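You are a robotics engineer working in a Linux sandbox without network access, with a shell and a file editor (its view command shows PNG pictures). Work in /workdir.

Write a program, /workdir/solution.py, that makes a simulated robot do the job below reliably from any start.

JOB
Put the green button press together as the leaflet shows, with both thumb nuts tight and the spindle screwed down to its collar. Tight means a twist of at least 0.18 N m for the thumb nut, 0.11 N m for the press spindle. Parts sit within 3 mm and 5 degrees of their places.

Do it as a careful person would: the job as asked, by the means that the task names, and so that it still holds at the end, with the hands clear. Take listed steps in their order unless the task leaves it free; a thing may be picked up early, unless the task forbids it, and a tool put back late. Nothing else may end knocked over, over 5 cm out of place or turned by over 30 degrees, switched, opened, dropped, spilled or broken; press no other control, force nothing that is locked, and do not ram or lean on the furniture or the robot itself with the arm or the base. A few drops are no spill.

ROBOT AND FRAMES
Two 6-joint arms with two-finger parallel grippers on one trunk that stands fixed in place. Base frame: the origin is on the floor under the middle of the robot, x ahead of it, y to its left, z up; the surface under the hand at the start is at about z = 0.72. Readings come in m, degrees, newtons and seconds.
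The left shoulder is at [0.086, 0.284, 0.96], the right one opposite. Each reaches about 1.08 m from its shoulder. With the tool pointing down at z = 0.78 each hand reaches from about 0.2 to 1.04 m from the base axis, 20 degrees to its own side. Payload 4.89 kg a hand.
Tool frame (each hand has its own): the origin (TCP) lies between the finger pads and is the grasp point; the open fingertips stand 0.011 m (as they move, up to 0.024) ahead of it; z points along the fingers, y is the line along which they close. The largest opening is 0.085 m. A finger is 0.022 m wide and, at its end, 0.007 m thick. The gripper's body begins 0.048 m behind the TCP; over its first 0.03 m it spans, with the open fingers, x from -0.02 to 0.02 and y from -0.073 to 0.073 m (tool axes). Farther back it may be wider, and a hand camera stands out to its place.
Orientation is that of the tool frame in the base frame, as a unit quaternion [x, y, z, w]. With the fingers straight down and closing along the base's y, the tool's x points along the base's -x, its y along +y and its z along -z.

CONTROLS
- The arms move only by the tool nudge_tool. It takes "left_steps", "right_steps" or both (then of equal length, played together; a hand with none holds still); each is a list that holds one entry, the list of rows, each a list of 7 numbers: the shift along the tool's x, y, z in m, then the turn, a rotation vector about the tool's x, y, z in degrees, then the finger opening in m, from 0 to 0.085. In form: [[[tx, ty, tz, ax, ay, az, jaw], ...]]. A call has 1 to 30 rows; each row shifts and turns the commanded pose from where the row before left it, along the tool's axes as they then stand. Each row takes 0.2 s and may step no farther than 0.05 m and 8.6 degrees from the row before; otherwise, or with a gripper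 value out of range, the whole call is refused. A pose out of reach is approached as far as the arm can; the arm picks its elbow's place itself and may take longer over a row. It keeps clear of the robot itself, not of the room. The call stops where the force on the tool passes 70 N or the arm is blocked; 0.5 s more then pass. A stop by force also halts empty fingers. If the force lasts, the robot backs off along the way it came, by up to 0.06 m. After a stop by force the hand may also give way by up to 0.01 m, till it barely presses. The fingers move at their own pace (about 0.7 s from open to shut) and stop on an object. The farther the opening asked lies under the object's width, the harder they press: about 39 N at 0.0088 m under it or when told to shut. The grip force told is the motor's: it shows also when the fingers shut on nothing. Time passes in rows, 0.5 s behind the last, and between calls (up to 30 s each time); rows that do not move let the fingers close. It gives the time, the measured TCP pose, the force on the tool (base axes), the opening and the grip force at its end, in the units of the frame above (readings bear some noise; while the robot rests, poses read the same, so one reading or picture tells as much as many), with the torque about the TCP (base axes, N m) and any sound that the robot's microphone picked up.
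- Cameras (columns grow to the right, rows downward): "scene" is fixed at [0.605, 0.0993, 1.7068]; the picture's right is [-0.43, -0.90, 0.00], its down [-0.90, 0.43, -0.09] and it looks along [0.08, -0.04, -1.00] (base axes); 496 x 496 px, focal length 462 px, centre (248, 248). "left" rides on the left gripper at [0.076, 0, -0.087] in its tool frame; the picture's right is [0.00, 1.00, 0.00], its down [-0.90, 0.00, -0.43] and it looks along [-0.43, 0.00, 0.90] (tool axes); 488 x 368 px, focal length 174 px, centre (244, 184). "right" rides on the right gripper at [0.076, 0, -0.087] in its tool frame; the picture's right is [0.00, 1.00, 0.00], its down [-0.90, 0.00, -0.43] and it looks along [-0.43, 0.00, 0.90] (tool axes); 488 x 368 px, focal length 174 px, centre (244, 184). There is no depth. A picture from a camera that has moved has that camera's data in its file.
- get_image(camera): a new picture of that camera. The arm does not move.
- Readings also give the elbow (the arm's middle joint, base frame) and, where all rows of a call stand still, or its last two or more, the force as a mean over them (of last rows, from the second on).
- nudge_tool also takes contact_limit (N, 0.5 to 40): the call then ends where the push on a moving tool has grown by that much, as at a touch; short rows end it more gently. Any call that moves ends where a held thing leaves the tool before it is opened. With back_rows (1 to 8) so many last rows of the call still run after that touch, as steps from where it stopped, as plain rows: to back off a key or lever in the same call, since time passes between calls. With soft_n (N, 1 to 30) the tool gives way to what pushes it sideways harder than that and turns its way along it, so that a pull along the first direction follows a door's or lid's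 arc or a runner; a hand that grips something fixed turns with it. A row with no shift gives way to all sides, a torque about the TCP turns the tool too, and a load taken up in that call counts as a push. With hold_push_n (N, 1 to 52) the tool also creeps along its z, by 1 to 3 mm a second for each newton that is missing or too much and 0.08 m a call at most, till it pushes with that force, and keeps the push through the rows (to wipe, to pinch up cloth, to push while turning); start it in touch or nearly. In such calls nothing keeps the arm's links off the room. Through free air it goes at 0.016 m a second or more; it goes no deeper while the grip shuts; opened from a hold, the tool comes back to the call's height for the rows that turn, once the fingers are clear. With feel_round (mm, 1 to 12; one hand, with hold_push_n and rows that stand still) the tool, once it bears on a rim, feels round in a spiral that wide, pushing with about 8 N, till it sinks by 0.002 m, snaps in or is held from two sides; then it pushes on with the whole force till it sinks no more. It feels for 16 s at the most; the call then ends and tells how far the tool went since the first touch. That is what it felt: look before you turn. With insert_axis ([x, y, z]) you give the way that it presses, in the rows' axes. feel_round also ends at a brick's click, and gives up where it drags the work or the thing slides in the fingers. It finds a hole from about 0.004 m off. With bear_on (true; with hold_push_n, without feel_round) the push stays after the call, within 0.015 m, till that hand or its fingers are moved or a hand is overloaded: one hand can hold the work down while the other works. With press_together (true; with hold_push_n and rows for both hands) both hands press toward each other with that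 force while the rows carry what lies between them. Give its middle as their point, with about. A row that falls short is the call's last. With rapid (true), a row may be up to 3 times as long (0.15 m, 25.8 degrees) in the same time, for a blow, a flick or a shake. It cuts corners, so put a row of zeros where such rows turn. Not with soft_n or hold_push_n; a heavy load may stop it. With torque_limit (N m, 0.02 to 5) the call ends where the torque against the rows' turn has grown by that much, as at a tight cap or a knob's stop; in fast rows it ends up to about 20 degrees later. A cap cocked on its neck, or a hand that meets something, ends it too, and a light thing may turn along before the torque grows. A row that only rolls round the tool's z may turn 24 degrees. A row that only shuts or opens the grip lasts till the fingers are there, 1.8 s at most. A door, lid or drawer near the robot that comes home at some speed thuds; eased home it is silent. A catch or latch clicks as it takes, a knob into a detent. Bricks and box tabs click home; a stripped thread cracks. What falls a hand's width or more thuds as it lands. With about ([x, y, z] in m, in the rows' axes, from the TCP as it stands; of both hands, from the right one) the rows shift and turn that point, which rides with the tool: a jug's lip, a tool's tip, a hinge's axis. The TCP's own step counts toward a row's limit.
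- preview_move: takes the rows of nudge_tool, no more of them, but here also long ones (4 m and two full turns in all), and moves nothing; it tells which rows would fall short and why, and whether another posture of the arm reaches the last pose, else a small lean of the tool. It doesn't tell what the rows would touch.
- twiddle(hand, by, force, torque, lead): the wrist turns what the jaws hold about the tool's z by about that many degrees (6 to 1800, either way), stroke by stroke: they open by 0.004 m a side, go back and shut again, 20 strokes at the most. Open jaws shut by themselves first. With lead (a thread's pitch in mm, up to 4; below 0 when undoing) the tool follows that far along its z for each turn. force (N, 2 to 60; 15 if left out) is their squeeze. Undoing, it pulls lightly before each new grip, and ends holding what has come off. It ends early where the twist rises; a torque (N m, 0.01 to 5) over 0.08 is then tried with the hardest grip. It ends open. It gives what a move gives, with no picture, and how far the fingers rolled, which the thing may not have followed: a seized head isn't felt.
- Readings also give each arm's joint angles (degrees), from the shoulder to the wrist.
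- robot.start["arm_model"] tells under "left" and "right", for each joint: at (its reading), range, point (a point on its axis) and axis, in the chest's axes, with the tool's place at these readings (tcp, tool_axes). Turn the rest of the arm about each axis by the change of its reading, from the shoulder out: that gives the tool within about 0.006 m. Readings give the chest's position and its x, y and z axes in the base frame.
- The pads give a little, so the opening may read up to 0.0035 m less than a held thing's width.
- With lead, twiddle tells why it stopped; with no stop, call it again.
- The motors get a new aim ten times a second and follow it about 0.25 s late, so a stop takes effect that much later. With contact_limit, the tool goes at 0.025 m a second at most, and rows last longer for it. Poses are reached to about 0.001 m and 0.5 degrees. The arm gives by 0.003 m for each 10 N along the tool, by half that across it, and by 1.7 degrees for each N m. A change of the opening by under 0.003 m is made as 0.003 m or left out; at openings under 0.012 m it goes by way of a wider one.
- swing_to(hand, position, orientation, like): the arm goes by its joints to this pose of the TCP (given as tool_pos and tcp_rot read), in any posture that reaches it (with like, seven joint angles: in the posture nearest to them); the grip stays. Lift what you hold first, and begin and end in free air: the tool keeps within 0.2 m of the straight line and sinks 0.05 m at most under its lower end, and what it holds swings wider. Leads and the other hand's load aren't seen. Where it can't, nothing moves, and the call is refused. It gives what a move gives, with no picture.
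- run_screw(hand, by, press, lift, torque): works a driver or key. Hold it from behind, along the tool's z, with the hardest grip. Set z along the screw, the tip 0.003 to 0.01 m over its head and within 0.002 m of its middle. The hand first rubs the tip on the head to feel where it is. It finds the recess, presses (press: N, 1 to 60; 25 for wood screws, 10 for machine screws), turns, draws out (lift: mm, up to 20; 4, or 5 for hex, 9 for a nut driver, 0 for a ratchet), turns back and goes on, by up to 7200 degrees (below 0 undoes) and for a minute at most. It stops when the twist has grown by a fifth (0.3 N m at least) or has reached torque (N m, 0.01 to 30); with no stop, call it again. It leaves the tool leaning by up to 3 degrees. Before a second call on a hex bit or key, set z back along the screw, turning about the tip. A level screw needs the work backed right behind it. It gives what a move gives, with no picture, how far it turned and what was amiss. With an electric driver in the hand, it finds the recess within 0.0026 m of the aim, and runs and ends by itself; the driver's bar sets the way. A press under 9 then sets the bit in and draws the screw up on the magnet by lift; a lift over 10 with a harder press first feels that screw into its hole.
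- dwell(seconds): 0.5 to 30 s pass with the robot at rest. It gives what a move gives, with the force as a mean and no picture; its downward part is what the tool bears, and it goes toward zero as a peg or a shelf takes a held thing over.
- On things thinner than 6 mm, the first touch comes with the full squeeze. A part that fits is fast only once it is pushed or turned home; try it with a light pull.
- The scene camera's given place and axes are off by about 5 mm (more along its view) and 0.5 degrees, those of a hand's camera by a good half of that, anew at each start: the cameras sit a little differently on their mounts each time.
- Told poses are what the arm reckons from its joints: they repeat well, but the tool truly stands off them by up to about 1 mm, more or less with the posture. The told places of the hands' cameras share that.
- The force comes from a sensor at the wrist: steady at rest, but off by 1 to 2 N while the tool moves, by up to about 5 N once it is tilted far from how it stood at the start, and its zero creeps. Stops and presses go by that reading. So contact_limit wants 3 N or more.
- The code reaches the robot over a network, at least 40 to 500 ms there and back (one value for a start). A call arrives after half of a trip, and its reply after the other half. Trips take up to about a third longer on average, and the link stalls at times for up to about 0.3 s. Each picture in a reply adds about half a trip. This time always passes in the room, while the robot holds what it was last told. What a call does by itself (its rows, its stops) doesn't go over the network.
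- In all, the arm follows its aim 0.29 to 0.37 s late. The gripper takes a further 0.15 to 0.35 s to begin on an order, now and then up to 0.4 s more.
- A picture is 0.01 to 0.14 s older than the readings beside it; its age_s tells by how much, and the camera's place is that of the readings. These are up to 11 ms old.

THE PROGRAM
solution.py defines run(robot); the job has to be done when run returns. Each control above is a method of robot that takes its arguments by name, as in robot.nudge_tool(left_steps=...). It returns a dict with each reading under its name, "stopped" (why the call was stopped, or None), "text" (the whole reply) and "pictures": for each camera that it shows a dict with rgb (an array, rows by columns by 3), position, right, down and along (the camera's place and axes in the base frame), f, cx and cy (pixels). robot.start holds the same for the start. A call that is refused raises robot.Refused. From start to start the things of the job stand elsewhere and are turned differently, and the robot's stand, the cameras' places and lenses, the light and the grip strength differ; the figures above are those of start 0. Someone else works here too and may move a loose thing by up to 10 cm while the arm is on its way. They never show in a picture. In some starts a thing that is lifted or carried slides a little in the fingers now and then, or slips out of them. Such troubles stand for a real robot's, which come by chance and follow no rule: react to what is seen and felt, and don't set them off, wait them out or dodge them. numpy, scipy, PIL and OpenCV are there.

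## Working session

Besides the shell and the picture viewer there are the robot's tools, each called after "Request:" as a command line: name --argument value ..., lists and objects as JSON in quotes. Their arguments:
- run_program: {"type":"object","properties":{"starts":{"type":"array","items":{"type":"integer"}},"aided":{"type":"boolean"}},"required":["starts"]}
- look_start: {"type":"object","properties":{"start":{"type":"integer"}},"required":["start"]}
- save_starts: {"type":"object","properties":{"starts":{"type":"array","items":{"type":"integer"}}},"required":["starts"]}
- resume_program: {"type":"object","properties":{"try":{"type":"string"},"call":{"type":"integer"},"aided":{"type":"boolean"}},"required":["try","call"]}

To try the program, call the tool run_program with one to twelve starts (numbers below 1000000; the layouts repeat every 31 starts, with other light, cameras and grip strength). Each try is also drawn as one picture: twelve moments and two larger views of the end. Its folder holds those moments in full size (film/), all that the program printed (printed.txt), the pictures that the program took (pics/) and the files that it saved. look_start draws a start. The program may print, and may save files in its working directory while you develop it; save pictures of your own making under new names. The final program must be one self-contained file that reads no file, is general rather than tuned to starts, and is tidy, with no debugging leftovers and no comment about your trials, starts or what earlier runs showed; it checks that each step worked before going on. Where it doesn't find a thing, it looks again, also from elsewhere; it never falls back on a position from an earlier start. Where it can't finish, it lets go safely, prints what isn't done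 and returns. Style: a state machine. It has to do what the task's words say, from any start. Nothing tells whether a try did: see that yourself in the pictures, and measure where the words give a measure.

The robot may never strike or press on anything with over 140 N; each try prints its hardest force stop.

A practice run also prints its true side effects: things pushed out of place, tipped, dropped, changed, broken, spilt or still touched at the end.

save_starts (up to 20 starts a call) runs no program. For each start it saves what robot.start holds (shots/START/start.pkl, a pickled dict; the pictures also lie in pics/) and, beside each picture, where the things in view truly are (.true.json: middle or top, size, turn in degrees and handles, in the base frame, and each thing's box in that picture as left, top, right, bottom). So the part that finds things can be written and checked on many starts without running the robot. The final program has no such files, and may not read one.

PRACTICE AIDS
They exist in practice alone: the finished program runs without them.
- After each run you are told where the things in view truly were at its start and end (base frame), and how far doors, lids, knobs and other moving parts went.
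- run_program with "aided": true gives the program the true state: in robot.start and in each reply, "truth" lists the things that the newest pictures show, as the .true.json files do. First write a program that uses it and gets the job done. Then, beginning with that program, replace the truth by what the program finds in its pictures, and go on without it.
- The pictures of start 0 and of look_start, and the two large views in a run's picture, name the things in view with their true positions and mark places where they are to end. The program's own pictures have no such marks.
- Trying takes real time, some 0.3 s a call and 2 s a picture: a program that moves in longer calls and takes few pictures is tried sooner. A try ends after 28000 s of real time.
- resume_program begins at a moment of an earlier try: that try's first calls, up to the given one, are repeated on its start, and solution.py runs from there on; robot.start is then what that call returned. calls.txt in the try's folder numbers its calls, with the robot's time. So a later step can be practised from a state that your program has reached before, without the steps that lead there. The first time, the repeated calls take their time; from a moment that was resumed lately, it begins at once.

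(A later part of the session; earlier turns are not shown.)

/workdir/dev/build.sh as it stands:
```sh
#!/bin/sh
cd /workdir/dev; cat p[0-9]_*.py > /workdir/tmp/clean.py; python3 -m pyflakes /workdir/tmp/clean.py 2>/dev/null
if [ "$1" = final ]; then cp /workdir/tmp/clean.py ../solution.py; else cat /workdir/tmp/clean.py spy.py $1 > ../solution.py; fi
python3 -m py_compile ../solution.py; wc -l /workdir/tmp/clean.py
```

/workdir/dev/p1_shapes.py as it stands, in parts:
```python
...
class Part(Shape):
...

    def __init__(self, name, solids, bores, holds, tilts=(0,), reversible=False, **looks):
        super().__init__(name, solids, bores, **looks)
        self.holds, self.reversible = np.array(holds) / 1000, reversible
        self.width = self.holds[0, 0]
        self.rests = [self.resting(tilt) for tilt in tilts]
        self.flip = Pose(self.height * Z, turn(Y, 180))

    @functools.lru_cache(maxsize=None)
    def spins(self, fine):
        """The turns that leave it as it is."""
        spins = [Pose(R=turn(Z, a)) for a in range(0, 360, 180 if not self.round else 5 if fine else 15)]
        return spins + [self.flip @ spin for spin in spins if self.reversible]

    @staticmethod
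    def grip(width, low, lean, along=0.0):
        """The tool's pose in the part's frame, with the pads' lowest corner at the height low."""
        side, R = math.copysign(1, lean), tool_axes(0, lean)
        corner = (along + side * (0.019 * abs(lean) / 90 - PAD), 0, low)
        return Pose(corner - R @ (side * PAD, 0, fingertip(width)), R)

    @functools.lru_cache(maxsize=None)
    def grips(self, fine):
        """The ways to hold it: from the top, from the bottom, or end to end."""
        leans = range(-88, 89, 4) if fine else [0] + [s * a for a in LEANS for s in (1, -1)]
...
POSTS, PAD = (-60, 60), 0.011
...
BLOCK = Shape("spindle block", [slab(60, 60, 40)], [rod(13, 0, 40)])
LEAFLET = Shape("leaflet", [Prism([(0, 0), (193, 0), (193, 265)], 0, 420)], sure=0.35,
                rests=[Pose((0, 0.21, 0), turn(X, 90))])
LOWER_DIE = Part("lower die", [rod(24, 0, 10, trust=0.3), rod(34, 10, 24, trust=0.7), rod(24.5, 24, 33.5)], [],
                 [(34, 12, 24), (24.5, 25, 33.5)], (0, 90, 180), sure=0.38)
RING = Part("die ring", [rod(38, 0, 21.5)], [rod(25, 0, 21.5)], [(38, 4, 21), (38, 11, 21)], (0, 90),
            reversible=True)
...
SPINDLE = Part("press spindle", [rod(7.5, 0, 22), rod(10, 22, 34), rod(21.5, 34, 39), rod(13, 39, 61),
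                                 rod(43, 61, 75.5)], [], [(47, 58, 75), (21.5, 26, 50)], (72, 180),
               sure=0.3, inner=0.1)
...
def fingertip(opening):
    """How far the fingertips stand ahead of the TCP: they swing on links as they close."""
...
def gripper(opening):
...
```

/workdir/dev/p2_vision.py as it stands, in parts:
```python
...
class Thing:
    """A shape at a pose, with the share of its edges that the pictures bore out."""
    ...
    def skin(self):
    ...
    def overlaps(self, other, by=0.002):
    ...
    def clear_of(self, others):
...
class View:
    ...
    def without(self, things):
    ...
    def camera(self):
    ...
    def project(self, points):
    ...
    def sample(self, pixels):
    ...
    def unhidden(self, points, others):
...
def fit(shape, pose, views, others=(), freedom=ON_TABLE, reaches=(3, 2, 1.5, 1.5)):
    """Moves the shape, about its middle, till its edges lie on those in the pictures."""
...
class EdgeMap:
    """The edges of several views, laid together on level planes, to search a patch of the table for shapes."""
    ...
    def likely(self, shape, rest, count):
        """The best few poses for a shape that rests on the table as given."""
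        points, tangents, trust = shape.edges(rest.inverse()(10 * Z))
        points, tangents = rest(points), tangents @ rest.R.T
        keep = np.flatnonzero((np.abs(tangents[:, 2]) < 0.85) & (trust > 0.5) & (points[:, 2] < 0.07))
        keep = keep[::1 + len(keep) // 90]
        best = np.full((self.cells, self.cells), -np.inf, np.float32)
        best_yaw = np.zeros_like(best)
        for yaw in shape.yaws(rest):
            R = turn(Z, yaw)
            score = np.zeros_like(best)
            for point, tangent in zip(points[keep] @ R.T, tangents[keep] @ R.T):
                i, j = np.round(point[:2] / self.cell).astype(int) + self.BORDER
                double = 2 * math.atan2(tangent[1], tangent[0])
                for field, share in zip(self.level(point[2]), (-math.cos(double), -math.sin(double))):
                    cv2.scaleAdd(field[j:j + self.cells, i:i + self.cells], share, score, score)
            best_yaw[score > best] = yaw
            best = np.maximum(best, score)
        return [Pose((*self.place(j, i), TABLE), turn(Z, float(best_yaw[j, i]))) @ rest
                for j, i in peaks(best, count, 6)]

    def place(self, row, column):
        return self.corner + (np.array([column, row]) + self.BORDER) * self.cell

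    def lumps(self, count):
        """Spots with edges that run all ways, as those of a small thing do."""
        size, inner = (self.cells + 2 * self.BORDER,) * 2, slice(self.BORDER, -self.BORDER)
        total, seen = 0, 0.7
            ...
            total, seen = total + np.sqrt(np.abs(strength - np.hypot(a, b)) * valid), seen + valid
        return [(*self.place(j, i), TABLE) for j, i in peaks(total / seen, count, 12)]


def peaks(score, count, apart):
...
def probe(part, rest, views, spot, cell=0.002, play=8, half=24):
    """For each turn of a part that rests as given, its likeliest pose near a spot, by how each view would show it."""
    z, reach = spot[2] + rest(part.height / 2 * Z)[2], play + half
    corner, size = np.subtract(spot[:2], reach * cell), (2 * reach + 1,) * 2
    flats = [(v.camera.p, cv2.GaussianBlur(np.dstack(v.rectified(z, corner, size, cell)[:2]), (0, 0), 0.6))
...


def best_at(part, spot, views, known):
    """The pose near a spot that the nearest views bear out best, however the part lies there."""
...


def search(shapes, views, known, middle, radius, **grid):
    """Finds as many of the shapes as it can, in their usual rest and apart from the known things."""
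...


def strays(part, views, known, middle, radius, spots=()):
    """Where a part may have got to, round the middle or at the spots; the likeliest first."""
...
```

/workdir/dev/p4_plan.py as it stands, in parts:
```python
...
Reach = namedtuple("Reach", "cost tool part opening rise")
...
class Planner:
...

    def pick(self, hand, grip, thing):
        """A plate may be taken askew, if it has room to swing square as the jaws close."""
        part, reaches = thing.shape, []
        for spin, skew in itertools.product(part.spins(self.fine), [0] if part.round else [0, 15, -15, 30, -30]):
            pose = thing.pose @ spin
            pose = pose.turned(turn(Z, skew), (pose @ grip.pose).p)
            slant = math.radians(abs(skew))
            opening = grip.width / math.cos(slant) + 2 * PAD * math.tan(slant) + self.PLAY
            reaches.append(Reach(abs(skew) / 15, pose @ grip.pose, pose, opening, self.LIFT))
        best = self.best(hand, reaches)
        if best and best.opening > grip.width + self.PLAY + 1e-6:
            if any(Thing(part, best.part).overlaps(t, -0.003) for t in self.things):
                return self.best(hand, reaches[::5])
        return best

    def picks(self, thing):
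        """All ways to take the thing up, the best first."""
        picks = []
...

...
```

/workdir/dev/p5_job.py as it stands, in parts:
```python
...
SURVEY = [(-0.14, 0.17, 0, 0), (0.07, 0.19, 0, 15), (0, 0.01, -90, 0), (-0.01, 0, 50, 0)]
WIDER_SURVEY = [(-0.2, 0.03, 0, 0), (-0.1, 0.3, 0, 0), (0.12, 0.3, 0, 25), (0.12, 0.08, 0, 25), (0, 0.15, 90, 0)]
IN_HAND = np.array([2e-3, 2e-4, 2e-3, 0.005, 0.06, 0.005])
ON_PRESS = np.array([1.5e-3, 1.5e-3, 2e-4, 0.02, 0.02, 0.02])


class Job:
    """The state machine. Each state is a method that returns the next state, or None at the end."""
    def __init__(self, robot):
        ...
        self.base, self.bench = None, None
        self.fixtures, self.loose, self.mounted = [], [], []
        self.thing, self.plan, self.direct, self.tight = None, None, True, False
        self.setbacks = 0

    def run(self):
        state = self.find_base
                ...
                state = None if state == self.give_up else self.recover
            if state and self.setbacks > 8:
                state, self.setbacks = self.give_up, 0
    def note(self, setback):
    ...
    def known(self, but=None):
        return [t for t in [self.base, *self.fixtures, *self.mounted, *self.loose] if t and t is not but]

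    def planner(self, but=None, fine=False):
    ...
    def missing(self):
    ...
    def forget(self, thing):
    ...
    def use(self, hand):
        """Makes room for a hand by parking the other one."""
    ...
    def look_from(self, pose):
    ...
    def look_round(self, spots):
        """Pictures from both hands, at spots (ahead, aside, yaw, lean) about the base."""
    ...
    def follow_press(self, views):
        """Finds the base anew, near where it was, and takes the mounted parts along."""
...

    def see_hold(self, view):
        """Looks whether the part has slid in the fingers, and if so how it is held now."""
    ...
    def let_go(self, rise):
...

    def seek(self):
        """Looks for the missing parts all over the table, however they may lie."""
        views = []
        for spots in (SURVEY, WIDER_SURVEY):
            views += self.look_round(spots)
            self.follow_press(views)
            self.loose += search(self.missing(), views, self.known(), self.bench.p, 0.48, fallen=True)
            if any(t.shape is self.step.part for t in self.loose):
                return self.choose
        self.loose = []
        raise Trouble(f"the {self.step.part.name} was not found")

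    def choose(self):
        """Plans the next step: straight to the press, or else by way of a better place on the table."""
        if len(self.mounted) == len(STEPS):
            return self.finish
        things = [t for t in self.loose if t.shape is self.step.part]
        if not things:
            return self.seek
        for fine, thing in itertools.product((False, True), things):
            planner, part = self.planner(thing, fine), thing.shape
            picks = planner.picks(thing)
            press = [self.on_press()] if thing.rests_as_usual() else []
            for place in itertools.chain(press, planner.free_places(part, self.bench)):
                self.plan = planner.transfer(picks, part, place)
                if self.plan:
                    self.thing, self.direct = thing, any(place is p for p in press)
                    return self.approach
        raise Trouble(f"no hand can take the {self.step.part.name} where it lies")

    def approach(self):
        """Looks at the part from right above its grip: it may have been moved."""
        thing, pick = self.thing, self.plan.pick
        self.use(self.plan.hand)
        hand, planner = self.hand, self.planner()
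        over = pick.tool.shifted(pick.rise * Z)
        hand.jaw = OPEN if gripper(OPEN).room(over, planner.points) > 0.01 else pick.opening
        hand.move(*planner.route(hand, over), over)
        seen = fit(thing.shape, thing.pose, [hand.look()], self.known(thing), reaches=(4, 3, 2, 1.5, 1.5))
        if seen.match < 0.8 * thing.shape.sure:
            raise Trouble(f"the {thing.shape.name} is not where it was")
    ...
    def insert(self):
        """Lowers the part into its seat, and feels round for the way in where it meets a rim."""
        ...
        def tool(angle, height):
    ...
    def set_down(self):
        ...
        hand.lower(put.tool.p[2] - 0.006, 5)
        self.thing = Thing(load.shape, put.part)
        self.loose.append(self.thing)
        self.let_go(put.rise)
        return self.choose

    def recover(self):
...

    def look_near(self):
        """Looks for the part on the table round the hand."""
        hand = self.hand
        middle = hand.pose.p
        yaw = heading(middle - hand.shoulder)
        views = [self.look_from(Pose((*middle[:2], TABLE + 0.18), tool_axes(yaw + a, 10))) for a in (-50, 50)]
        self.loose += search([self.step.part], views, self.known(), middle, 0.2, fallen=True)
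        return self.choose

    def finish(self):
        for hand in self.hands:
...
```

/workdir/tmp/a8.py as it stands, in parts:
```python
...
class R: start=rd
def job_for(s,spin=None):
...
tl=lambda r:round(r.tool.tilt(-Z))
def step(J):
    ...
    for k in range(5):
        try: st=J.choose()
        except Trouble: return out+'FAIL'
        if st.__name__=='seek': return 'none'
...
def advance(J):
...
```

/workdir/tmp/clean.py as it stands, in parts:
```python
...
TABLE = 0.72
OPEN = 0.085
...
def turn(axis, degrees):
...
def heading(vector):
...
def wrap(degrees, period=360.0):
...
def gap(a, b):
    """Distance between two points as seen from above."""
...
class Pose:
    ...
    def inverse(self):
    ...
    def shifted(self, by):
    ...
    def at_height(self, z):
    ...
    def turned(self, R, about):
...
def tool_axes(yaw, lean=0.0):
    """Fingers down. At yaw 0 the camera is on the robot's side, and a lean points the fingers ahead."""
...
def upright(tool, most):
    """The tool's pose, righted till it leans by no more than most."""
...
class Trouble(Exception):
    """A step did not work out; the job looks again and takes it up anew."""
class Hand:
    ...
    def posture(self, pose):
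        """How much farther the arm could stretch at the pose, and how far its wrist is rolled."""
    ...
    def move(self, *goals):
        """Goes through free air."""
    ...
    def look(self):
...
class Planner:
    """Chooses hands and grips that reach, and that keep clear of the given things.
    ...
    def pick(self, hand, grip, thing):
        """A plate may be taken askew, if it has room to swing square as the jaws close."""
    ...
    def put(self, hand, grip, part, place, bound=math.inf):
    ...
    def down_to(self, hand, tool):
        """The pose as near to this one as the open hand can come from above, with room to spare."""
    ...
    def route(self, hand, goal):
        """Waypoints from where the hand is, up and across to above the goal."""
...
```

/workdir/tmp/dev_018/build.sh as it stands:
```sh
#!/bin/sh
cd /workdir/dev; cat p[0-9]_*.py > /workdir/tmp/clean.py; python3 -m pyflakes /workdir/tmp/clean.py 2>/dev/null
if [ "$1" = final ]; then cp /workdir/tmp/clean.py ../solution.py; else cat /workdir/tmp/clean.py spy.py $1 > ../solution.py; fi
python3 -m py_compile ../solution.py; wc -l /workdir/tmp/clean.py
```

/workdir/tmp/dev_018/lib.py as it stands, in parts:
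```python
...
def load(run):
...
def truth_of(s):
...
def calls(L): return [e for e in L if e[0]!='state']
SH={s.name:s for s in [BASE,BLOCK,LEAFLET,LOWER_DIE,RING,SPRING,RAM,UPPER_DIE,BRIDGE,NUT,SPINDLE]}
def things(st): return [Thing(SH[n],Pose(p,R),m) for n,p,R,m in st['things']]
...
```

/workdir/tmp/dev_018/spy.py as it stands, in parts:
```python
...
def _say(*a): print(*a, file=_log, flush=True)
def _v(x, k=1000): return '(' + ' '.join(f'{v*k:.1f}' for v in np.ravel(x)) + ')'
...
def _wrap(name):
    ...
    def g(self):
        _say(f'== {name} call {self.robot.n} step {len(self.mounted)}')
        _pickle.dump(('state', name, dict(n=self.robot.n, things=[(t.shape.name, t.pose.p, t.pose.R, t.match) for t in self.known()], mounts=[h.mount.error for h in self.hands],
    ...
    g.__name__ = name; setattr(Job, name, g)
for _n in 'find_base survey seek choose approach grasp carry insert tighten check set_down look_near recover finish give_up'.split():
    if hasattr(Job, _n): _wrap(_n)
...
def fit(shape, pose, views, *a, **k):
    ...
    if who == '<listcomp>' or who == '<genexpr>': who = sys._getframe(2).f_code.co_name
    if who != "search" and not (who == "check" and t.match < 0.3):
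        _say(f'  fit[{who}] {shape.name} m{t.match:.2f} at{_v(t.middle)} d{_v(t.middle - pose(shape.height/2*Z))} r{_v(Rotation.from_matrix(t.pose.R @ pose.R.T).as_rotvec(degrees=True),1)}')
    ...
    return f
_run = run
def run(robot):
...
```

View /workdir/tmp/m.png

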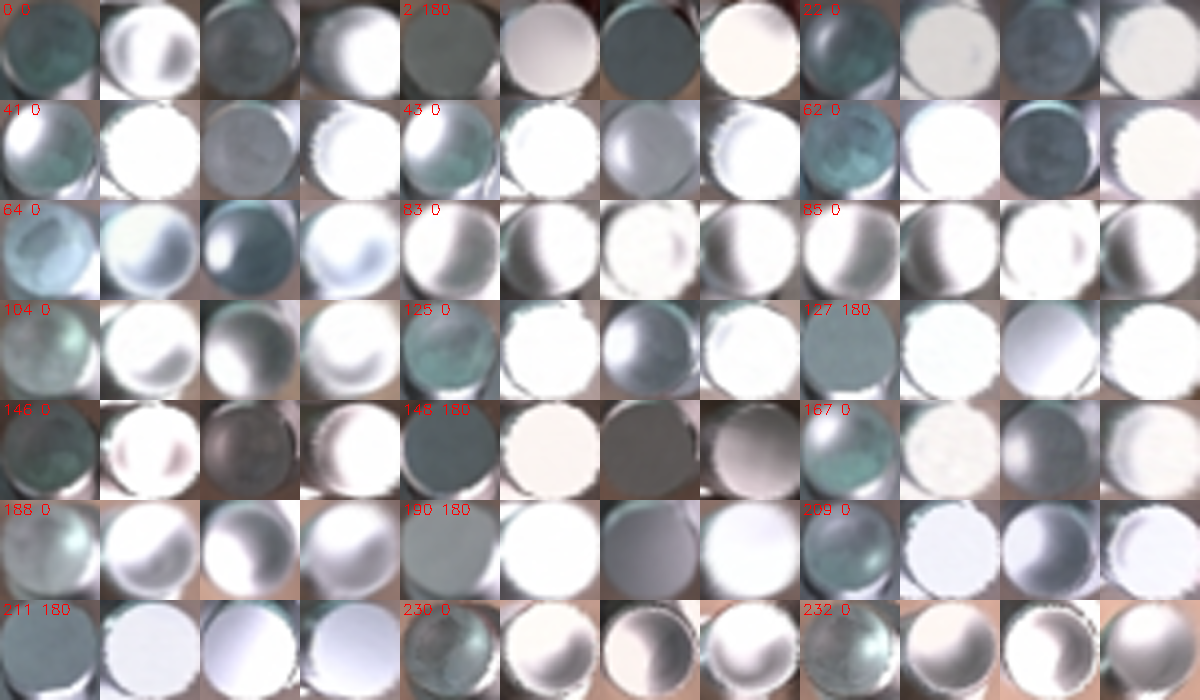

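```bash
cd /workdir/dev; python3 - <<'E'
s=open('p2_vision.py').read()
old=s[s.index('def best_at'):s.index('def search')]
new='''def showing(views, point, others):
    """The views that show the point, the nearest first."""
    views = [v for v in views if v.unhidden(np.array([point]), others)[0]]
    return sorted(views, key=lambda v: np.linalg.norm(v.camera.p - point))


def poses_at(part, spot, views, known):
    """Fits of a part near a spot, in all the ways it can lie there."""
    views = showing(views, spot + 0.015 * Z, known)[:4]
    return [fit(part, pose, views, known) for rest in part.rests if len(views) > 1
            for pose in probe(part, rest, views, spot)]


def unevenness(thing, views):
    """How far the shading of a round part's top strays from a plain slope, in the two views with least glare."""
    x, y = np.mgrid[-10:11, -10:11] / 1000
    inside = np.hypot(x, y) < 0.0095
    points = thing.pose(np.c_[x.ravel(), y.ravel(), np.full(x.size, thing.shape.height)])
    slope = np.c_[x[inside], y[inside], np.ones(inside.sum())]
    shades = [np.log(v.sample(v.project(points)[0].reshape(*x.shape, 2)).mean(2) + 10) for v in views]
    rests = []
    for shade in sorted(shades, key=lambda s: s[inside].mean())[:2]:
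        total, weight = (cv2.GaussianBlur(f * inside, (0, 0), 1.0)[inside] for f in (shade, 1.0))
        rests.append(np.std(total / weight - slope @ np.linalg.lstsq(slope, total / weight, rcond=None)[0]))
    return np.mean(rests)


'''
s=s.replace(old,new)
old=s[s.index('def strays'):]
new='''def strays(part, views, known, middle, radius, spots):
    """Where a part may have got to, round the middle or at the spots; the likeliest first."""
    edges = EdgeMap([v.without(known) for v in views], middle, radius)
    rivals = [fit(part, pose, views, known) for rest in part.rests for pose in edges.likely(part, rest, 4)]
    if part.round:
        rivals += [t for spot in edges.lumps(round(32 * radius)) + spots for t in poses_at(part, spot, views, known)]
    leads = []
    for thing in sorted(rivals, key=lambda t: -t.match):
        if (len(leads) < 4 and thing.match > 0.6 * part.sure and thing.clear_of(known + leads)
                and len(showing(views, thing.middle, known)) > 1):
            leads.append(thing)
    return leads
'''
s=s.replace(old,new)
s=s.replace('''        return [(*self.place(j, i), TABLE) for j, i in peaks(total / seen, count, 12)]''','''        return [self.place(j, i) for j, i in peaks(total / seen, count, 12)]''')
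s=s.replace('''        return [Pose((*self.place(j, i), TABLE), turn(Z, float(best_yaw[j, i]))) @ rest
                for j, i in peaks(best, count, 6)]''','''        return [Pose(self.place(j, i), turn(Z, float(best_yaw[j, i]))) @ rest for j, i in peaks(best, count, 6)]''')
s=s.replace('''        return self.corner + (np.array([column, row]) + self.BORDER) * self.cell''','''        return np.r_[self.corner + (np.array([column, row]) + self.BORDER) * self.cell, TABLE]''')
s=s.replace("corner, size = np.subtract(spot[:2], reach * cell),","corner, size = spot[:2] - reach * cell,")
open('p2_vision.py','w').write(s)

s=open('p5_job.py').read()
s=s.replace('''IN_HAND =''','''THREE_SIDES = [(-110, 0), (0, 15), (110, 0)]
BASE_TOP = list(itertools.product((-0.07, -0.035, 0, 0.035, 0.07), (-0.025, 0.025), [0.022]))
IN_HAND =''')
s=s.replace('''ON_PRESS = np.array([1.5e-3, 1.5e-3, 2e-4, 0.02, 0.02, 0.02])
''','''ON_PRESS = np.array([1.5e-3, 1.5e-3, 2e-4, 0.02, 0.02, 0.02])
PROPPED = np.array([5e-3, 5e-3, 5e-3, 0.2, 0.2, 0.2])
DISHED = 0.032
''')
s=s.replace('''        self.fixtures, self.loose, self.mounted = [], [], []
''','''        self.fixtures, self.loose, self.mounted, self.leads = [], [], [], []
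''')
s=s.replace('''        self.setbacks = 0

    def run''','''        self.setbacks, self.dished = 0, DISHED

    def run''')
s=s.replace("self.setbacks > 8","self.setbacks > 14")
s=s.replace('''        return [t for t in [self.base, *self.fixtures, *self.mounted, *self.loose] if t and t is not but]
''','''        likely = [t for t in self.leads if t.match > t.shape.sure]
        return [t for t in [self.base, *self.fixtures, *self.mounted, *self.loose, *likely] if t and t is not but]
''')
s=s.replace('''    def see_hold(self, view):''','''    def take_stock(self, views, middle, radius):
        """Checks what stands on the table against new pictures, and looks in them for what is missing."""
        self.leads = []
        for thing in self.loose + [t for t in self.fixtures if t.shape is BLOCK]:
            near = showing(views, thing.middle, self.known(thing))[:4]
            if len(near) > 1 and gap(thing.middle, middle) < radius:
                seen = fit(thing.shape, thing.pose, near, self.known(thing), reaches=(4, 3, 2, 1.5, 1.5))
                if seen.match > 0.7 * thing.shape.sure:
                    thing.pose = seen.pose
                else:
                    self.forget(thing)
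        spots = [spot for spot in self.base.pose(BASE_TOP) if gap(spot, middle) < radius]
        for part in dict.fromkeys(self.missing()):
            self.leads += strays(part, views, self.known(), middle, radius, spots)

    def see_hold(self, view):''')
old=s[s.index('    def seek(self):'):s.index('    def choose(self):')]
new='''    def seek(self):
        """Looks for the missing parts all over the table."""
        self.note(f"the {self.step.part.name} is missing")
        views = self.look_round(SURVEY + WIDER_SURVEY)
        self.follow_press(views)
        self.take_stock(views, self.bench.p, 0.5)
        return self.choose

    def examine(self):
        """Looks closely whether the part is at the likeliest place, and how it lies there."""
        part = self.step.part
        lead = next(t for t in self.leads if t.shape is part)
        self.leads.remove(lead)
        self.use(min(self.hands, key=lambda h: gap(h.shoulder, lead.middle) - 0.08 * (h is self.hand)))
        hand, known, views = self.hand, self.known(), []
        planner, hand.jaw = Planner(self.hands, known + [lead]), OPEN
        for yaw, lean in THREE_SIDES:
            axes = tool_axes(heading(lead.middle - hand.shoulder) + yaw, lean)
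            pose = planner.down_to(hand, Pose(lead.middle + 0.055 * Z, axes))
            hand.move(*planner.route(hand, pose), pose)
            views.append(hand.look())
        rivals = poses_at(part, np.r_[lead.middle[:2], lead.skin[:, 2].min()], views, known) if part.round else []
        rivals = [t for t in rivals + [fit(part, lead.pose, views, known)] if t.clear_of(known)]
        seen = max(rivals, key=lambda t: t.match, default=Thing(part, lead.pose))
        propped = fit(part, seen.pose, views, known, PROPPED, (6, 5, 4, 3, 3, 2, 1.5, 1.5))
        seen = propped if propped.match > seen.match + 0.12 else seen
        if seen.match < 0.8 * part.sure:
            self.setbacks += 1
            return self.choose
        if part is LOWER_DIE:
            seen.pose = self.right_way_round(seen, lead, views)
        self.loose.append(seen)
        self.leads = [t for t in self.leads if t.shape is not part]
        return self.choose

    def right_way_round(self, die, before, views):
        """The lower die's ends are alike but for the dish in its top, which shows only when it stands."""
        poses = [die.pose, die.pose @ die.shape.flip]
        up, down = sorted(poses, key=Pose.tilt)
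        if up.tilt() > 25:
            return min(poses, key=lambda pose: pose.tilt(before.pose.R[:, 2]))
        uneven = unevenness(Thing(die.shape, up), views)
        if uneven > self.dished:
            return up
        self.dished = min(DISHED, 1.6 * uneven)
        return down

'''
s=s.replace(old,new)
s=s.replace('''        if not things:
            return self.seek
''','''        if not things:
            return self.examine if any(t.shape is self.step.part for t in self.leads) else self.seek
''')
s=s.replace('''        raise Trouble(f"no hand can take the {self.step.part.name} where it lies")
''','''        self.note(f"no hand can take the {self.step.part.name} where it lies")
        self.setbacks += 4
        self.loose, self.leads = [t for t in self.loose if t not in things], things + self.leads
        return self.choose
''')
s=s.replace("seen.match < 0.8 * thing.shape.sure","seen.match < 0.6 * thing.shape.sure")
s=s.replace('''        self.thing = Thing(load.shape, put.part)
        self.loose.append(self.thing)
        self.let_go(put.rise)
        return self.choose
''','''        self.leads.insert(0, Thing(load.shape, put.part, 1.0))
        self.setbacks += 1
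        self.let_go(put.rise)
        return self.examine
''')
old=s[s.index('    def look_near(self):'):s.index('    def finish(self):')]
new='''    def look_near(self):
        """Looks for the part round the hand."""
        middle = self.hand.pose.at_height(TABLE + 0.18).p
        bearing = heading(middle - self.hand.shoulder)
        views = [self.look_from(Pose(middle, tool_axes(bearing + yaw, lean))) for yaw, lean in THREE_SIDES]
        self.take_stock(views, middle, 0.25)
        return self.choose

'''
s=s.replace(old,new)
open('p5_job.py','w').write(s)
s=open('spy.py').read()
s=s.replace("seek choose","seek examine choose").replace('''if who != "search" and not''','''if who not in ("search", "strays", "poses_at") and not''')
s=s.replace('''_run = run''','''_strays, _uneven = strays, unevenness
def strays(part, *a, **k):
    f = _strays(part, *a, **k)
    _say('  strays', part.name, ' '.join(f'{t.match:.2f}{_v(t.middle)}t{t.pose.tilt():.0f}' for t in f))
    return f
def unevenness(*a):
    u = _uneven(*a); _say(f'  uneven {u:.3f}'); return u
_run = run''')
s=s.replace("step {len(self.mounted)}')","step {len(self.mounted)}' + (f' tilt {self.thing.pose.tilt():.0f} direct {self.direct} w{self.plan.grip.width*1000:.0f} lean {self.plan.pick.tool.tilt(-Z):.0f}/{self.plan.put.tool.tilt(-Z):.0f} cost {self.plan.cost:.1f}' if name == 'approach' and self.plan.put else ''))")
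open('spy.py','w').write(s)
E
./build.sh; cd ..; cat > tmp/e1.py <<'E'
__name__='x'; exec(open('/workdir/tmp/d7.py').read()); exec(open('/workdir/tmp/a8.py').read())
def job_of(i):
    s,c=S[i],S[i+1]; part=SH[s['part']]
    first=next(q for q in S if q['run']==s['run']); T=things(first); J=Job(R)
    J.base=T[0]; J.bench=Pose(J.base.pose.p,turn(Z,wrap(heading(J.base.pose.R[:,1]),180)))
    J.fixtures=[t for t in T if t.shape in (LEAFLET,BLOCK)]; J.loose=[t for t in T[1:] if t not in J.fixtures]
    while J.step.part is not part: advance(J)
    tilt=c['truth']['tilt']; 
    th=Thing(part,Pose((*c['at'][:2],TABLE),turn(Z,c['truth']['yaw']+(90 if 20<tilt<160 and part is not SPINDLE else 0)))@min(part.rests,key=lambda r:abs(r.tilt()-(tilt if not part.reversible else min(tilt,180-tilt)))))
    J.loose=[t for t in J.loose if t.shape is not part and not t.overlaps(th,0.001)]+[th]
    return J
def step(J):
    out=''
    for k in range(5):
        st=J.choose()
        if st.__name__!='approach': return out+'FAIL'
        tr=J.plan; out+=f"{tr.hand.side[0]}{tl(tr.pick)}/{tl(tr.put)}:{tr.cost:.1f}"+('' if tr.grip.width==J.thing.shape.width else f'w{tr.grip.width*1000:.0f}')
        J.thing.pose=tr.put.part
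        if J.direct: return out
        out+=f'>[{J.thing.pose.tilt():.0f}]'
    return out+'LOOP'
def one(i):
    t0=time.time(); J=job_of(i); J.note=lambda s:0
    return f"{i} {S[i]['part'][:9]} {S[i+1]['truth']['tilt']} {step(J)} {time.time()-t0:.0f}s"
if len(sys.argv)>1 and sys.argv[1]=='plan':
  cv2.setNumThreads(1); one.__module__='__main__'
  with Pool(2) as P:
    for name in sys.argv[2:]:
        print('\n'.join(P.map(one,[i for i in pairs if name in S[i]['part'] and S[i+1]['truth']['tilt'] not in ((0,180) if 'ring' in name else (0,))])))
E
export OMP_NUM_THREADS=1 OPENBLAS_NUM_THREADS=1; time python3 tmp/e1.py plan nut "die ring" lower upper spring spindle 2>&1 | tail -90
```

```text
1437 /workdir/tmp/clean.py
5 thumb nut 180 l50/40:5.0>[90]l40/50:3.9>[0]r0/0:0.4 2s
13 thumb nut 90 r6/6:0.9>[90]l40/50:3.9>[0]r0/0:0.4 1s
33 thumb nut 180 r50/40:5.1>[90]l40/50:4.0>[0]r0/0:0.5 2s
54 thumb nut 180 r50/40:5.1>[90]l40/50:3.9>[0]l0/0:0.4 1s
75 thumb nut 180 r50/40:5.2>[90]l40/50:4.0>[0]l0/0:0.4 2s
88 thumb nut 180 l50/40:5.3>[90]l40/50:4.0>[0]r0/0:0.4 2s
117 thumb nut 180 l50/40:5.1>[90]l40/50:3.9>[0]l0/0:0.4 3s
130 thumb nut 180 r50/40:5.1>[90]r40/50:4.0>[0]r0/0:0.4 2s
138 thumb nut 180 r50/40:5.1>[90]r40/50:4.0>[0]r0/0:0.4 2s
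151 thumb nut 60 r20/0:2.6w15>[90]r40/50:4.0>[0]r0/0:0.4 2s
159 thumb nut 180 r50/40:5.1>[90]r40/50:4.0>[0]r0/0:0.4 3s
172 thumb nut 180 r50/40:5.0>[90]r45/45:3.8>[0]r0/0:0.3 2s
180 thumb nut 180 l50/40:5.2>[90]r45/45:3.8>[0]r0/0:0.3 1s
222 thumb nut 180 r50/40:5.2>[90]r40/50:4.0>[0]r0/0:0.4 1s
235 thumb nut 180 r50/40:5.0>[90]r40/50:4.0>[0]r0/0:0.4 1s
243 thumb nut 180 r45/45:5.3>[90]r40/50:4.0>[0]r0/0:0.4 2s
9 die ring 90 r45/45:3.7>[0]l0/0:0.3 1s
71 die ring 6 r48/48:5.5 2s
92 die ring 90 r23/18:2.4>[90]l40/50:3.2>[0]l0/0:0.3 1s
134 die ring 90 r23/18:2.5>[90]r40/50:3.2>[0]r0/0:0.3 1s
197 die ring 90 l16/6:1.5>[90]l40/50:3.2>[0]l0/0:0.4 1s
239 die ring 90 l30/60:3.7>[0]r0/0:0.3 1s
1 lower die 180 l50/40:4.2>[90]l40/50:3.3>[0]l0/0:0.6 1s
105 lower die 90 l40/50:3.2>[0]l0/0:0.6 1s
126 lower die 180 r50/40:4.4>[90]r40/50:3.3>[0]r0/0:0.6 1s
147 lower die 180 r50/40:4.3>[90]r40/50:3.2>[0]r0/0:0.6 1s
168 lower die 90 r40/50:3.7>[0]l0/0:0.6 1s
189 lower die 180 l50/40:4.3>[90]l40/50:3.3>[0]l0/0:0.6 1s
210 lower die 180 r50/40:4.3>[90]r40/50:3.3>[0]r0/0:0.6 1s
7 upper die 78 l26/50:2.6>[0]l0/0:0.5 1s
27 upper die 78 r20/20:3.6>[76]l26/50:2.7>[0]l0/0:0.6 1s
48 upper die 180 r56/48:6.0>[76]l26/50:2.6>[0]l0/0:0.5 8s
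69 upper die 78 l26/50:2.6>[0]l0/0:0.5 1s
90 upper die 78 r15/72:4.4>[0]l0/0:0.5 1s
111 upper die 180 r56/48:6.1>[76]l26/50:2.6>[0]l0/0:0.5 9s
132 upper die 78 r15/14:3.6w34>[76]r26/50:2.7>[0]r0/0:0.5 2s
174 upper die 78 r26/50:2.5>[0]r0/0:0.5 1s
195 upper die 78 r26/50:2.6>[0]r0/0:0.6 1s
216 upper die 180 FAIL 3s
237 upper die 78 r26/50:2.7>[0]r0/0:0.5 1s
11 die sprin 90 l18/72:4.1>[0]r0/0:0.6 1s
23 die sprin 90 l18/72:4.2>[0]r0/0:0.6 0s
31 die sprin 90 r18/72:4.2>[0]r0/0:0.6 0s
44 die sprin 90 l18/72:4.1>[0]l0/0:0.6 0s
52 die sprin 90 l18/72:4.1>[0]l0/0:0.6 0s
65 die sprin 90 l18/72:4.3>[0]l0/0:0.6 0s
73 die sprin 90 l18/72:4.3>[0]l0/0:0.6 0s
94 die sprin 90 l18/72:4.1>[0]r0/0:0.6 0s
107 die sprin 90 l18/72:4.1>[0]l0/0:0.6 0s
115 die sprin 90 l18/72:4.1>[0]l0/0:0.6 0s
128 die sprin 90 r18/72:4.3>[0]r0/0:0.6 0s
136 die sprin 90 r18/72:4.2>[0]r0/0:0.6 0s
149 die sprin 90 r18/72:4.1>[0]r0/0:0.6 0s
157 die sprin 90 r18/72:4.1>[0]r0/0:0.6 0s
178 die sprin 90 r18/72:4.1>[0]r0/0:0.5 0s
191 die sprin 90 l18/72:4.1>[0]r0/0:0.6 0s
199 die sprin 90 l18/72:4.1>[0]r0/0:0.6 0s
220 die sprin 90 r18/72:4.2>[0]r0/0:0.6 0s
233 die sprin 90 r18/72:4.2>[0]r0/0:0.6 0s
241 die sprin 90 l18/72:4.1>[0]r0/0:0.6 0s
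15 press spi 180 r60/48:5.2>[72]l32/40:2.3 1s
35 press spi 72 r40/32:2.5 0s
56 press spi 180 l60/48:5.4>[72]l32/40:2.3 1s
77 press spi 74 r20/64:5.6w22 2s
98 press spi 72 r27/45:2.6 0s
119 press spi 72 l40/32:2.3 0s
140 press spi 180 r60/48:5.2>[72]r32/40:2.4 0s
161 press spi 72 r40/32:2.3 0s
182 press spi 72 r40/32:2.3 0s
203 press spi 72 l40/32:2.3 0s
224 press spi 72 r28/72:4.5 0s
real	0m45.854s
user	1m21.240s
sys	0m0.814s
```

```bash
cd /workdir; python3 - <<'E'
s=open('dev/p1_shapes.py').read()
old=s[s.index('        side, R = math.copysign(1, lean), tool_axes(0, lean)'):s.index('    @functools.lru_cache(maxsize=None)\n    def grips')]
new='''        side, R = math.copysign(1, lean), tool_axes(0, lean)
        ahead = 0.019 * abs(lean) / 90 - PAD
        if abs(lean) > 40:
            ahead = min(ahead, width / 2 - 0.003 + 2 * PAD * R[0, 0])
        return Pose((along + side * ahead, 0, low) - R @ (side * PAD, 0, fingertip(width)), R)

'''
s=s.replace(old,new)
open('dev/p1_shapes.py','w').write(s)
E
sed -i "s/        try: st=J.choose()/        st=J.choose()/; s/        except Trouble: return out+'FAIL'/        if st.__name__=='choose': return out+'FAIL'/" tmp/a8.py
export OMP_NUM_THREADS=1 OPENBLAS_NUM_THREADS=1; python3 tmp/e1.py plan upper spring 2>&1 | cut -d' ' -f1,4- | tr '\n' '|'; echo; python3 tmp/c7.py
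```

```text
7 78 l31/45:2.4>[0]l0/0:0.5 1s|27 78 r20/20:3.6>[76]l31/45:2.5>[0]l0/0:0.6 1s|48 180 r45/59:5.7>[76]l31/45:2.4>[0]l0/0:0.5 2s|69 78 l31/45:2.4>[0]l0/0:0.5 1s|90 78 r15/72:4.4>[0]l0/0:0.5 1s|111 180 r45/59:5.8>[76]l31/45:2.4>[0]l0/0:0.5 2s|132 78 r15/14:3.6w34>[76]r31/45:2.5>[0]r0/0:0.5 2s|174 78 r31/45:2.4>[0]r0/0:0.5 1s|195 78 r31/45:2.4>[0]r0/0:0.6 1s|216 180 r45/59:5.8>[76]r31/45:2.5>[0]r0/0:0.5 1s|237 78 l31/45:2.5>[0]r0/0:0.5 1s|11 90 l45/45:3.4>[0]r0/0:0.6 1s|23 90 l45/45:3.4>[0]r0/0:0.6 0s|31 90 r45/45:3.4>[0]r0/0:0.6 0s|44 90 l45/45:3.3>[0]l0/0:0.6 1s|52 90 l45/45:3.3>[0]l0/0:0.6 1s|65 90 l45/45:3.4>[0]l0/0:0.6 0s|73 90 l45/45:3.5>[0]l0/0:0.6 0s|94 90 r45/45:3.4>[0]r0/0:0.6 1s|107 90 l45/45:3.3>[0]l0/0:0.6 1s|115 90 l45/45:3.4>[0]l0/0:0.6 0s|128 90 r45/45:3.4>[0]r0/0:0.6 1s|136 90 l45/45:3.3>[0]r0/0:0.6 1s|149 90 r45/45:3.4>[0]r0/0:0.6 0s|157 90 r45/45:3.4>[0]r0/0:0.6 0s|178 90 r45/45:3.3>[0]r0/0:0.5 0s|191 90 l45/45:3.3>[0]r0/0:0.6 0s|199 90 l45/45:3.3>[0]r0/0:0.6 0s|220 90 r45/45:3.5>[0]r0/0:0.6 0s|233 90 l45/45:3.4>[0]r0/0:0.6 0s|241 90 l45/45:3.4>[0]r0/0:0.6 0s|
[0.94 0.03 0.72]
1 41 40 [ 3. 23.] -0.4 s9 [  -2.   41. -129.] 0.4 s3 [ 20.  45. -92.] 3.8 s3 [ 20.  45. -96.] 13.4 s0 [ 33.  45. -80.]
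1 41 -40 [  3. 157.] -0.4 s9 [   2.  -41. -129.] 0.4 s6 [-20. -45. -92.] 3.8 s6 [-20. -45. -96.] 13.4 s0 [-33. -45. -80.]
1 36 40 [ 6. 19.] -8.4 s9 [  -0.   33. -130.] -5.6 s9 [  11.   33. -116.] 0.1 s9 [ 24.  34. -99.] 9.7 s9 [ 37.  34. -83.]
1 36 -40 [  6. 161.] -8.4 s9 [   0.  -33. -130.] -5.6 s9 [ -11.  -33. -116.] 0.1 s9 [-24. -34. -99.] 9.7 s9 [-37. -34. -83.]
1 46 44 [ 6. 27.] -4.8 s3 [ 12.  52. -87.] -5.6 s3 [ 14.  52. -85.] -3.9 s3 [ 15.  52. -88.] 3.7 s3 [ 24.  52. -79.]
1 46 -44 [  6. 153.] -4.8 s6 [-12. -52. -87.] -5.6 s6 [-14. -52. -85.] -3.9 s6 [-15. -52. -88.] 3.7 s6 [-24. -52. -79.]
1 30 40 [ 8. 13.] -17.5 s9 [   2.   23. -132.] -14.5 s9 [  13.   23. -118.] -5.1 s9 [  26.   24. -101.] 4.5 s9 [ 39.  24. -85.]
1 30 -40 [  8. 167.] -17.5 s9 [  -2.  -23. -132.] -14.5 s9 [ -13.  -23. -118.] -5.1 s9 [ -26.  -24. -101.] 2.3 s7 [-43. -24. -88.]
1 20 40 [8. 4.] -33.2 s9 [   4.    6. -133.] -24.5 s9 [  14.    8. -119.] -11.6 s9 [  28.    8. -102.] -8.0 s8 [ 46.   7. -90.]
1 20 -40 [  8. 176.] -33.2 s9 [  -4.   -6. -133.] -24.5 s9 [ -14.   -8. -119.] -11.6 s9 [ -28.   -8. -102.] -1.0 s7 [-47. -10. -91.]
1 5 44 [ 6. 10.] -28.2 s9 [  -0.  -13. -128.] -26.6 s9 [   7.  -13. -121.] -17.0 s9 [  20.  -13. -104.] -4.2 s9 [ 33. -16. -88.]
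1 5 -44 [  6. 170.] -28.2 s9 [   0.   13. -128.] -26.6 s9 [  -7.   13. -121.] -17.0 s9 [ -20.   13. -104.] -4.2 s9 [-33.  16. -88.]
0 -19 40 [-1.  2.] -2.0 s6 [ 18. -55. -85.] -3.4 s6 [ 15. -55. -89.] -0.1 s6 [ 15. -55. -92.] 8.7 s6 [ 29. -55. -76.]
0 -19 -40 [ -1. 178.] -2.0 s3 [-18.  55. -85.] -3.4 s3 [-15.  55. -89.] -0.1 s3 [-15.  55. -92.] 8.7 s3 [-29.  55. -76.]
0 -14 44 [4. 3.] -3.0 s6 [ 14. -48. -89.] -3.6 s6 [ 16. -48. -87.] -2.0 s6 [ 16. -48. -90.] 5.6 s6 [ 26. -48. -81.]
0 -14 -44 [  4. 177.] -3.0 s3 [-14.  48. -89.] -3.6 s3 [-16.  48. -87.] -2.0 s3 [-16.  48. -90.] 5.6 s3 [-26.  48. -81.]
0 -24 40 [1. 6.] -5.1 s6 [ 14. -61. -82.] -6.3 s6 [ 12. -60. -86.] -3.6 s6 [ 16. -62. -83.] 4.9 s6 [ 25. -62. -73.]
0 -24 -40 [  1. 174.] -5.1 s3 [-14.  61. -82.] -6.3 s3 [-12.  60. -86.] -3.6 s3 [-16.  62. -83.] 4.9 s3 [-25.  62. -73.]
0 -30 40 [ 0. 12.] -2.0 s6 [ 14. -64. -81.] -2.0 s6 [ 16. -64. -79.] 0.2 s6 [ 19. -66. -75.] 1.3 s6 [ 21. -67. -70.]
0 -30 -40 [  0. 168.] -2.0 s3 [-14.  64. -81.] -2.0 s3 [-16.  64. -79.] 0.2 s3 [-19.  66. -75.] 1.3 s3 [-21.  67. -70.]
```

```bash
cd /workdir; python3 - <<'E'
s=open('dev/p4_plan.py').read()
old=s[s.index('    def pick(self'):s.index('    def picks(self')]
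new='''    def pick(self, hand, grip, thing):
        """A part may be taken askew, if it has room to swing square as the jaws close."""
        part, reaches = thing.shape, []
        axis, skews = (X, [0, 6, -6] if self.fine else [0]) if part.round else (Z, [0, 15, -15, 30, -30])
        for spin, skew in itertools.product(part.spins(self.fine), skews):
            pose = thing.pose @ spin
            pose = pose.turned(turn(pose.R @ axis, skew), (pose @ grip.pose).p)
            slant = math.radians(abs(skew))
            opening = grip.width / math.cos(slant) + 2 * PAD * math.tan(slant) + self.PLAY
            reaches.append(Reach(skew and abs(skew / skews[1]), pose @ grip.pose, pose, opening, self.LIFT))
        best = self.best(hand, reaches)
        if best and best.opening > grip.width + self.PLAY + 1e-6:
            if any(Thing(part, best.part).overlaps(t, -0.003) for t in self.things):
                return self.best(hand, reaches[::len(skews)])
        return best

'''
s=s.replace(old,new)
open('dev/p4_plan.py','w').write(s)
E
export OMP_NUM_THREADS=1 OPENBLAS_NUM_THREADS=1; (python3 tmp/a8.py $(seq 0 2 30) > tmp/o1 &  python3 tmp/a8.py $(seq 1 2 29) > tmp/o2; wait); sort -n tmp/o1 tmp/o2 | sed 's/ [rl][0-9]\/[0-9]:0\.[0-9]//g'
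```

```text
0 l40/32:2.4 4
Setback: no hand can take the die ring where it lies.
1 l0/72:3.5 4
2 r40/32:2.2 4
3 r40/40:3.6 l16/16:1.4 l0/0:1.0 r40/32:2.4 3
4 r40/32:2.3 4
5 r40/32:2.4 3
6 r8/8:1.0 l0/72:3.8 4
7 r40/32:2.5 4
8 r40/40:3.2 r40/32:2.4 4
9 r8/8:1.4 r16/16:1.4 l24/24:3.6 r40/32:2.4 4
10 r8/8:1.0 r40/32:2.5 4
11 r15/60:4.6w22 9
12 l8/8:1.6 r8/8:1.3 r48/24:2.5 3
13 l16/16:1.2 r16/16:1.5 r24/24:2.0 r8/8:1.2 r40/32:2.5 3
14 r8/8:1.1 r40/32:2.3 5
15 r24/24:2.1 r40/32:2.3 3
16 r32/40:2.5 4
17 r30/60:4.0 4
18 r40/32:2.3 4
19 r40/32:2.3 4
20 r8/8:1.1 r24/24:1.8 r14/72:4.1 3
21 l16/16:1.4 r40/32:2.4 3
22 l18/60:3.2 5
23 r40/40:3.6 l24/24:4.4 l40/32:2.5 4
24 l40/40:3.2 r40/32:2.4 5
25 r40/32:2.5 4
26 r40/40:3.4 r16/16:1.5 r40/32:2.4 3
27 r40/32:2.3 4
28 r40/40:3.2 FAIL r16/16:1.4 l16/16:1.3 l32/32:4.6 r24/24:1.9 l40/40:4.1 r16/16:1.2 l16/16:1.3 r32/40:2.5 7
29 l16/16:1.9 r40/32:2.3 3
30 r24/24:2.1 r40/32:2.5 4
```

```bash
cd /workdir; cat > tmp/e2.py <<'E'
__name__='x'; exec(open('/workdir/tmp/a8.py').read())
J=job_for(28,0); step(J); advance(J)
ring=[t for t in J.loose if t.shape is RING][0]; P=J.planner(ring,True)
print([(t.shape.name,Thing(RING,ring.pose).overlaps(t,-0.003)) for t in P.things if gap(t.middle,ring.middle)<0.3])
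ps=P.picks(ring); print([(p.hand.side,round(p.cost,1),tl(p.pick),p.pick.opening) for p in ps][:10])
for run in sorted(glob.glob('/workdir/runs/01[38]_*')):
    L=load(os.path.basename(run)); C=calls(L)
    ns=[d['n'] for a,b,d in L if a=='state' and b=='insert' and d['mounted']==9]
    for n in ns:
        a,kw,d=C[n+2]; h='left' if 'left_steps' in kw else 'right'
        print(os.path.basename(run),round(Pose(R=Rotation.from_quat(d[h+'_tcp_rot']).as_matrix()).tilt(-Z)),end='; ')
E
python3 tmp/e2.py
```

```text
[('press base', False), ('leaflet', False), ('lower die', False), ('die spring', False), ('ram plate', False), ('upper die', False), ('thumb nut', False), ('thumb nut', False)]
[]
013_start1 40; 013_start13 50; 013_start2 32; 013_start5 40; 013_start6 40; 013_start7 40; 018_start10 32; 018_start11 60; 018_start12 24; 018_start14 72; 018_start15 32; 018_start16 72; 018_start18 32; 018_start8 32; 018_start9 72; 
```

```bash
cd /workdir; cat > tmp/e2.py <<'E'
__name__='x'; exec(open('/workdir/tmp/a8.py').read())
J=job_for(28,0); step(J); advance(J)
ring=[t for t in J.loose if t.shape is RING][0]; P=J.planner(ring,True); near=P.near(ring.pose.p)
res=[]
for lean,low,h,az,skew,play in itertools.product((36,38,40,42,44,48),(0.006,0.011),(0,1),range(-45,60,3),(0,6,-6,12,-12),(0.013,)):
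    g=RING.grip(.038,low,lean); pose=Pose(ring.pose.p,turn(Z,az)); pose=pose.turned(turn(pose.R@X,skew),(pose@g).p); tool=pose@g
    s0=J.hands[h].posture(tool)[0]
    if s0<0.002: continue
    sl=math.radians(abs(skew)); G=gripper(round(.038/math.cos(sl)+.022*math.tan(sl)+play,3)); o=[]
    for k in (0,0.3,0.65,1):
        local=tool.shifted(k*0.06*Z).inverse()(near)
        d=np.maximum.reduceat(local @ G.normals.T - G.offsets, G.firsts, axis=1); i,j=np.unravel_index(d.argmin(),d.shape)
        o.append((d.min(),j,np.round(local[i]*1000),np.round(near[i]*1000)))
    m=min(o,key=lambda q:q[0]); res.append((round(m[0]*1000,1),lean,low,h,az,skew,round(s0*1000,1),*m[1:]))
for r in sorted(res,key=lambda r:-r[0])[:14]: print(*r)
E
python3 tmp/e2.py; python3 - <<'E'
exec(open('/workdir/dev/lib.py').read())
for k in (28,): print(sorted(os.listdir(f'/workdir/shots/{k}/pics')), [(t['name'],t['centre'],t['yaw']) for t in truth_of(k) if t['name'] in('press base','die ring','press leaflet','spindle block')])
E
```

```text
3.3 42 0.011 1 33 12 5.2 3 [ 23.  42. -93.] [941. -34. 817.]
2.7 42 0.011 1 36 12 2.3 3 [ 23.  46. -92.] [941. -34. 817.]
2.4 40 0.011 0 -9 -12 2.5 6 [ 21. -54. -94.] [941. -36. 824.]
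2.2 42 0.006 1 33 12 4.6 3 [ 22.  45. -94.] [940. -31. 832.]
2.0 42 0.011 0 -6 -12 4.6 8 [ 66.  17. -78.] [924.  20. 766.]
1.7 42 0.011 0 -3 -12 3.2 9 [  21.  -38. -102.] [938. -30. 824.]
1.4 44 0.011 1 33 12 8.6 3 [ 20.  45. -93.] [940. -31. 817.]
1.2 40 0.011 1 36 6 2.5 9 [  17.   39. -109.] [940. -39. 832.]
1.2 44 0.006 1 33 12 7.9 3 [ 21.  41. -92.] [941. -34. 810.]
0.9 40 0.006 1 36 6 2.0 9 [  13.   39. -112.] [940. -39. 832.]
0.7 44 0.006 1 36 12 5.1 3 [ 21.  46. -90.] [941. -34. 810.]
0.5 42 0.011 0 -9 -12 5.6 8 [ 68.  16. -80.] [923.  26. 766.]
0.3 42 0.011 0 -12 -12 6.1 8 [ 69.  15. -80.] [924.  31. 766.]
0.3 42 0.011 1 39 6 3.8 3 [ 20.  47. -90.] [940. -31. 832.]
['000_left.json', '000_left.png', '000_left.true.json', '000_right.json', '000_right.png', '000_right.true.json', '000_scene.json', '000_scene.png', '000_scene.true.json'] [('die ring', [1.032, -0.01, 0.731], 46.0)]
```

```bash
cd /workdir; python3 - <<'E'
s=open('dev/p4_plan.py').read()
s=s.replace('''        axis, skews = (X, [0, 6, -6] if self.fine else [0]) if part.round else (Z, [0, 15, -15, 30, -30])
''','''        axis, unit = (X, 6) if part.round else (Z, 15)
        skews = [0] if part.round and not self.fine else [0, unit, -unit, 2 * unit, -2 * unit]
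''').replace("Reach(skew and abs(skew / skews[1]),","Reach(abs(skew) / unit,")
open('dev/p4_plan.py','w').write(s)
E
cat > dev/e10.py <<'E'

# injected drops: at a chosen moment of carrying, the jaws open by themselves
_carry, _grasp = Job.carry, Job.grasp
def _drop(self, why):
    hand = self.hand; part = hand.load.shape
    _say('** injected drop', part.name, why)
    hand.load = None; hand.jaw = min(OPEN, hand.span + 0.02); hand.play([hand.aim] * 4)
    raise Trouble(f'the {part.name} slipped out of the fingers')
def carry(self):
    if not hasattr(self, 'rng'):
        self.rng = np.random.default_rng(int(abs(self.base.pose.p[0]) * 1e7) % 100000)
        self.todo = set(self.rng.choice([0, 0, 0, 1, 1, 2, 3, 4, 5, 5, 7, 8, 9], 4).tolist())
    k = len(self.mounted)
    if k in self.todo:
        self.todo.remove(k); hand, put = self.hand, self.plan.put
        way = self.planner().route(hand, upright(put.tool, 40))
        hand.move(*way[:1 + int(self.rng.uniform(0, 0.75) * len(way))])
        _drop(self, 'in carry')
    return _carry(self)
Job.carry = carry
E
dev/build.sh e10.py; python3 tmp/a8.py 28
```

```text
1441 /workdir/tmp/clean.py
28 r40/40:3.2 r41/40:7.6 r16/16:1.4 l16/16:1.3 l32/32:4.6 r24/24:1.9 l40/40:4.1 r16/16:1.2 l16/16:1.3 r32/40:2.5 10
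```

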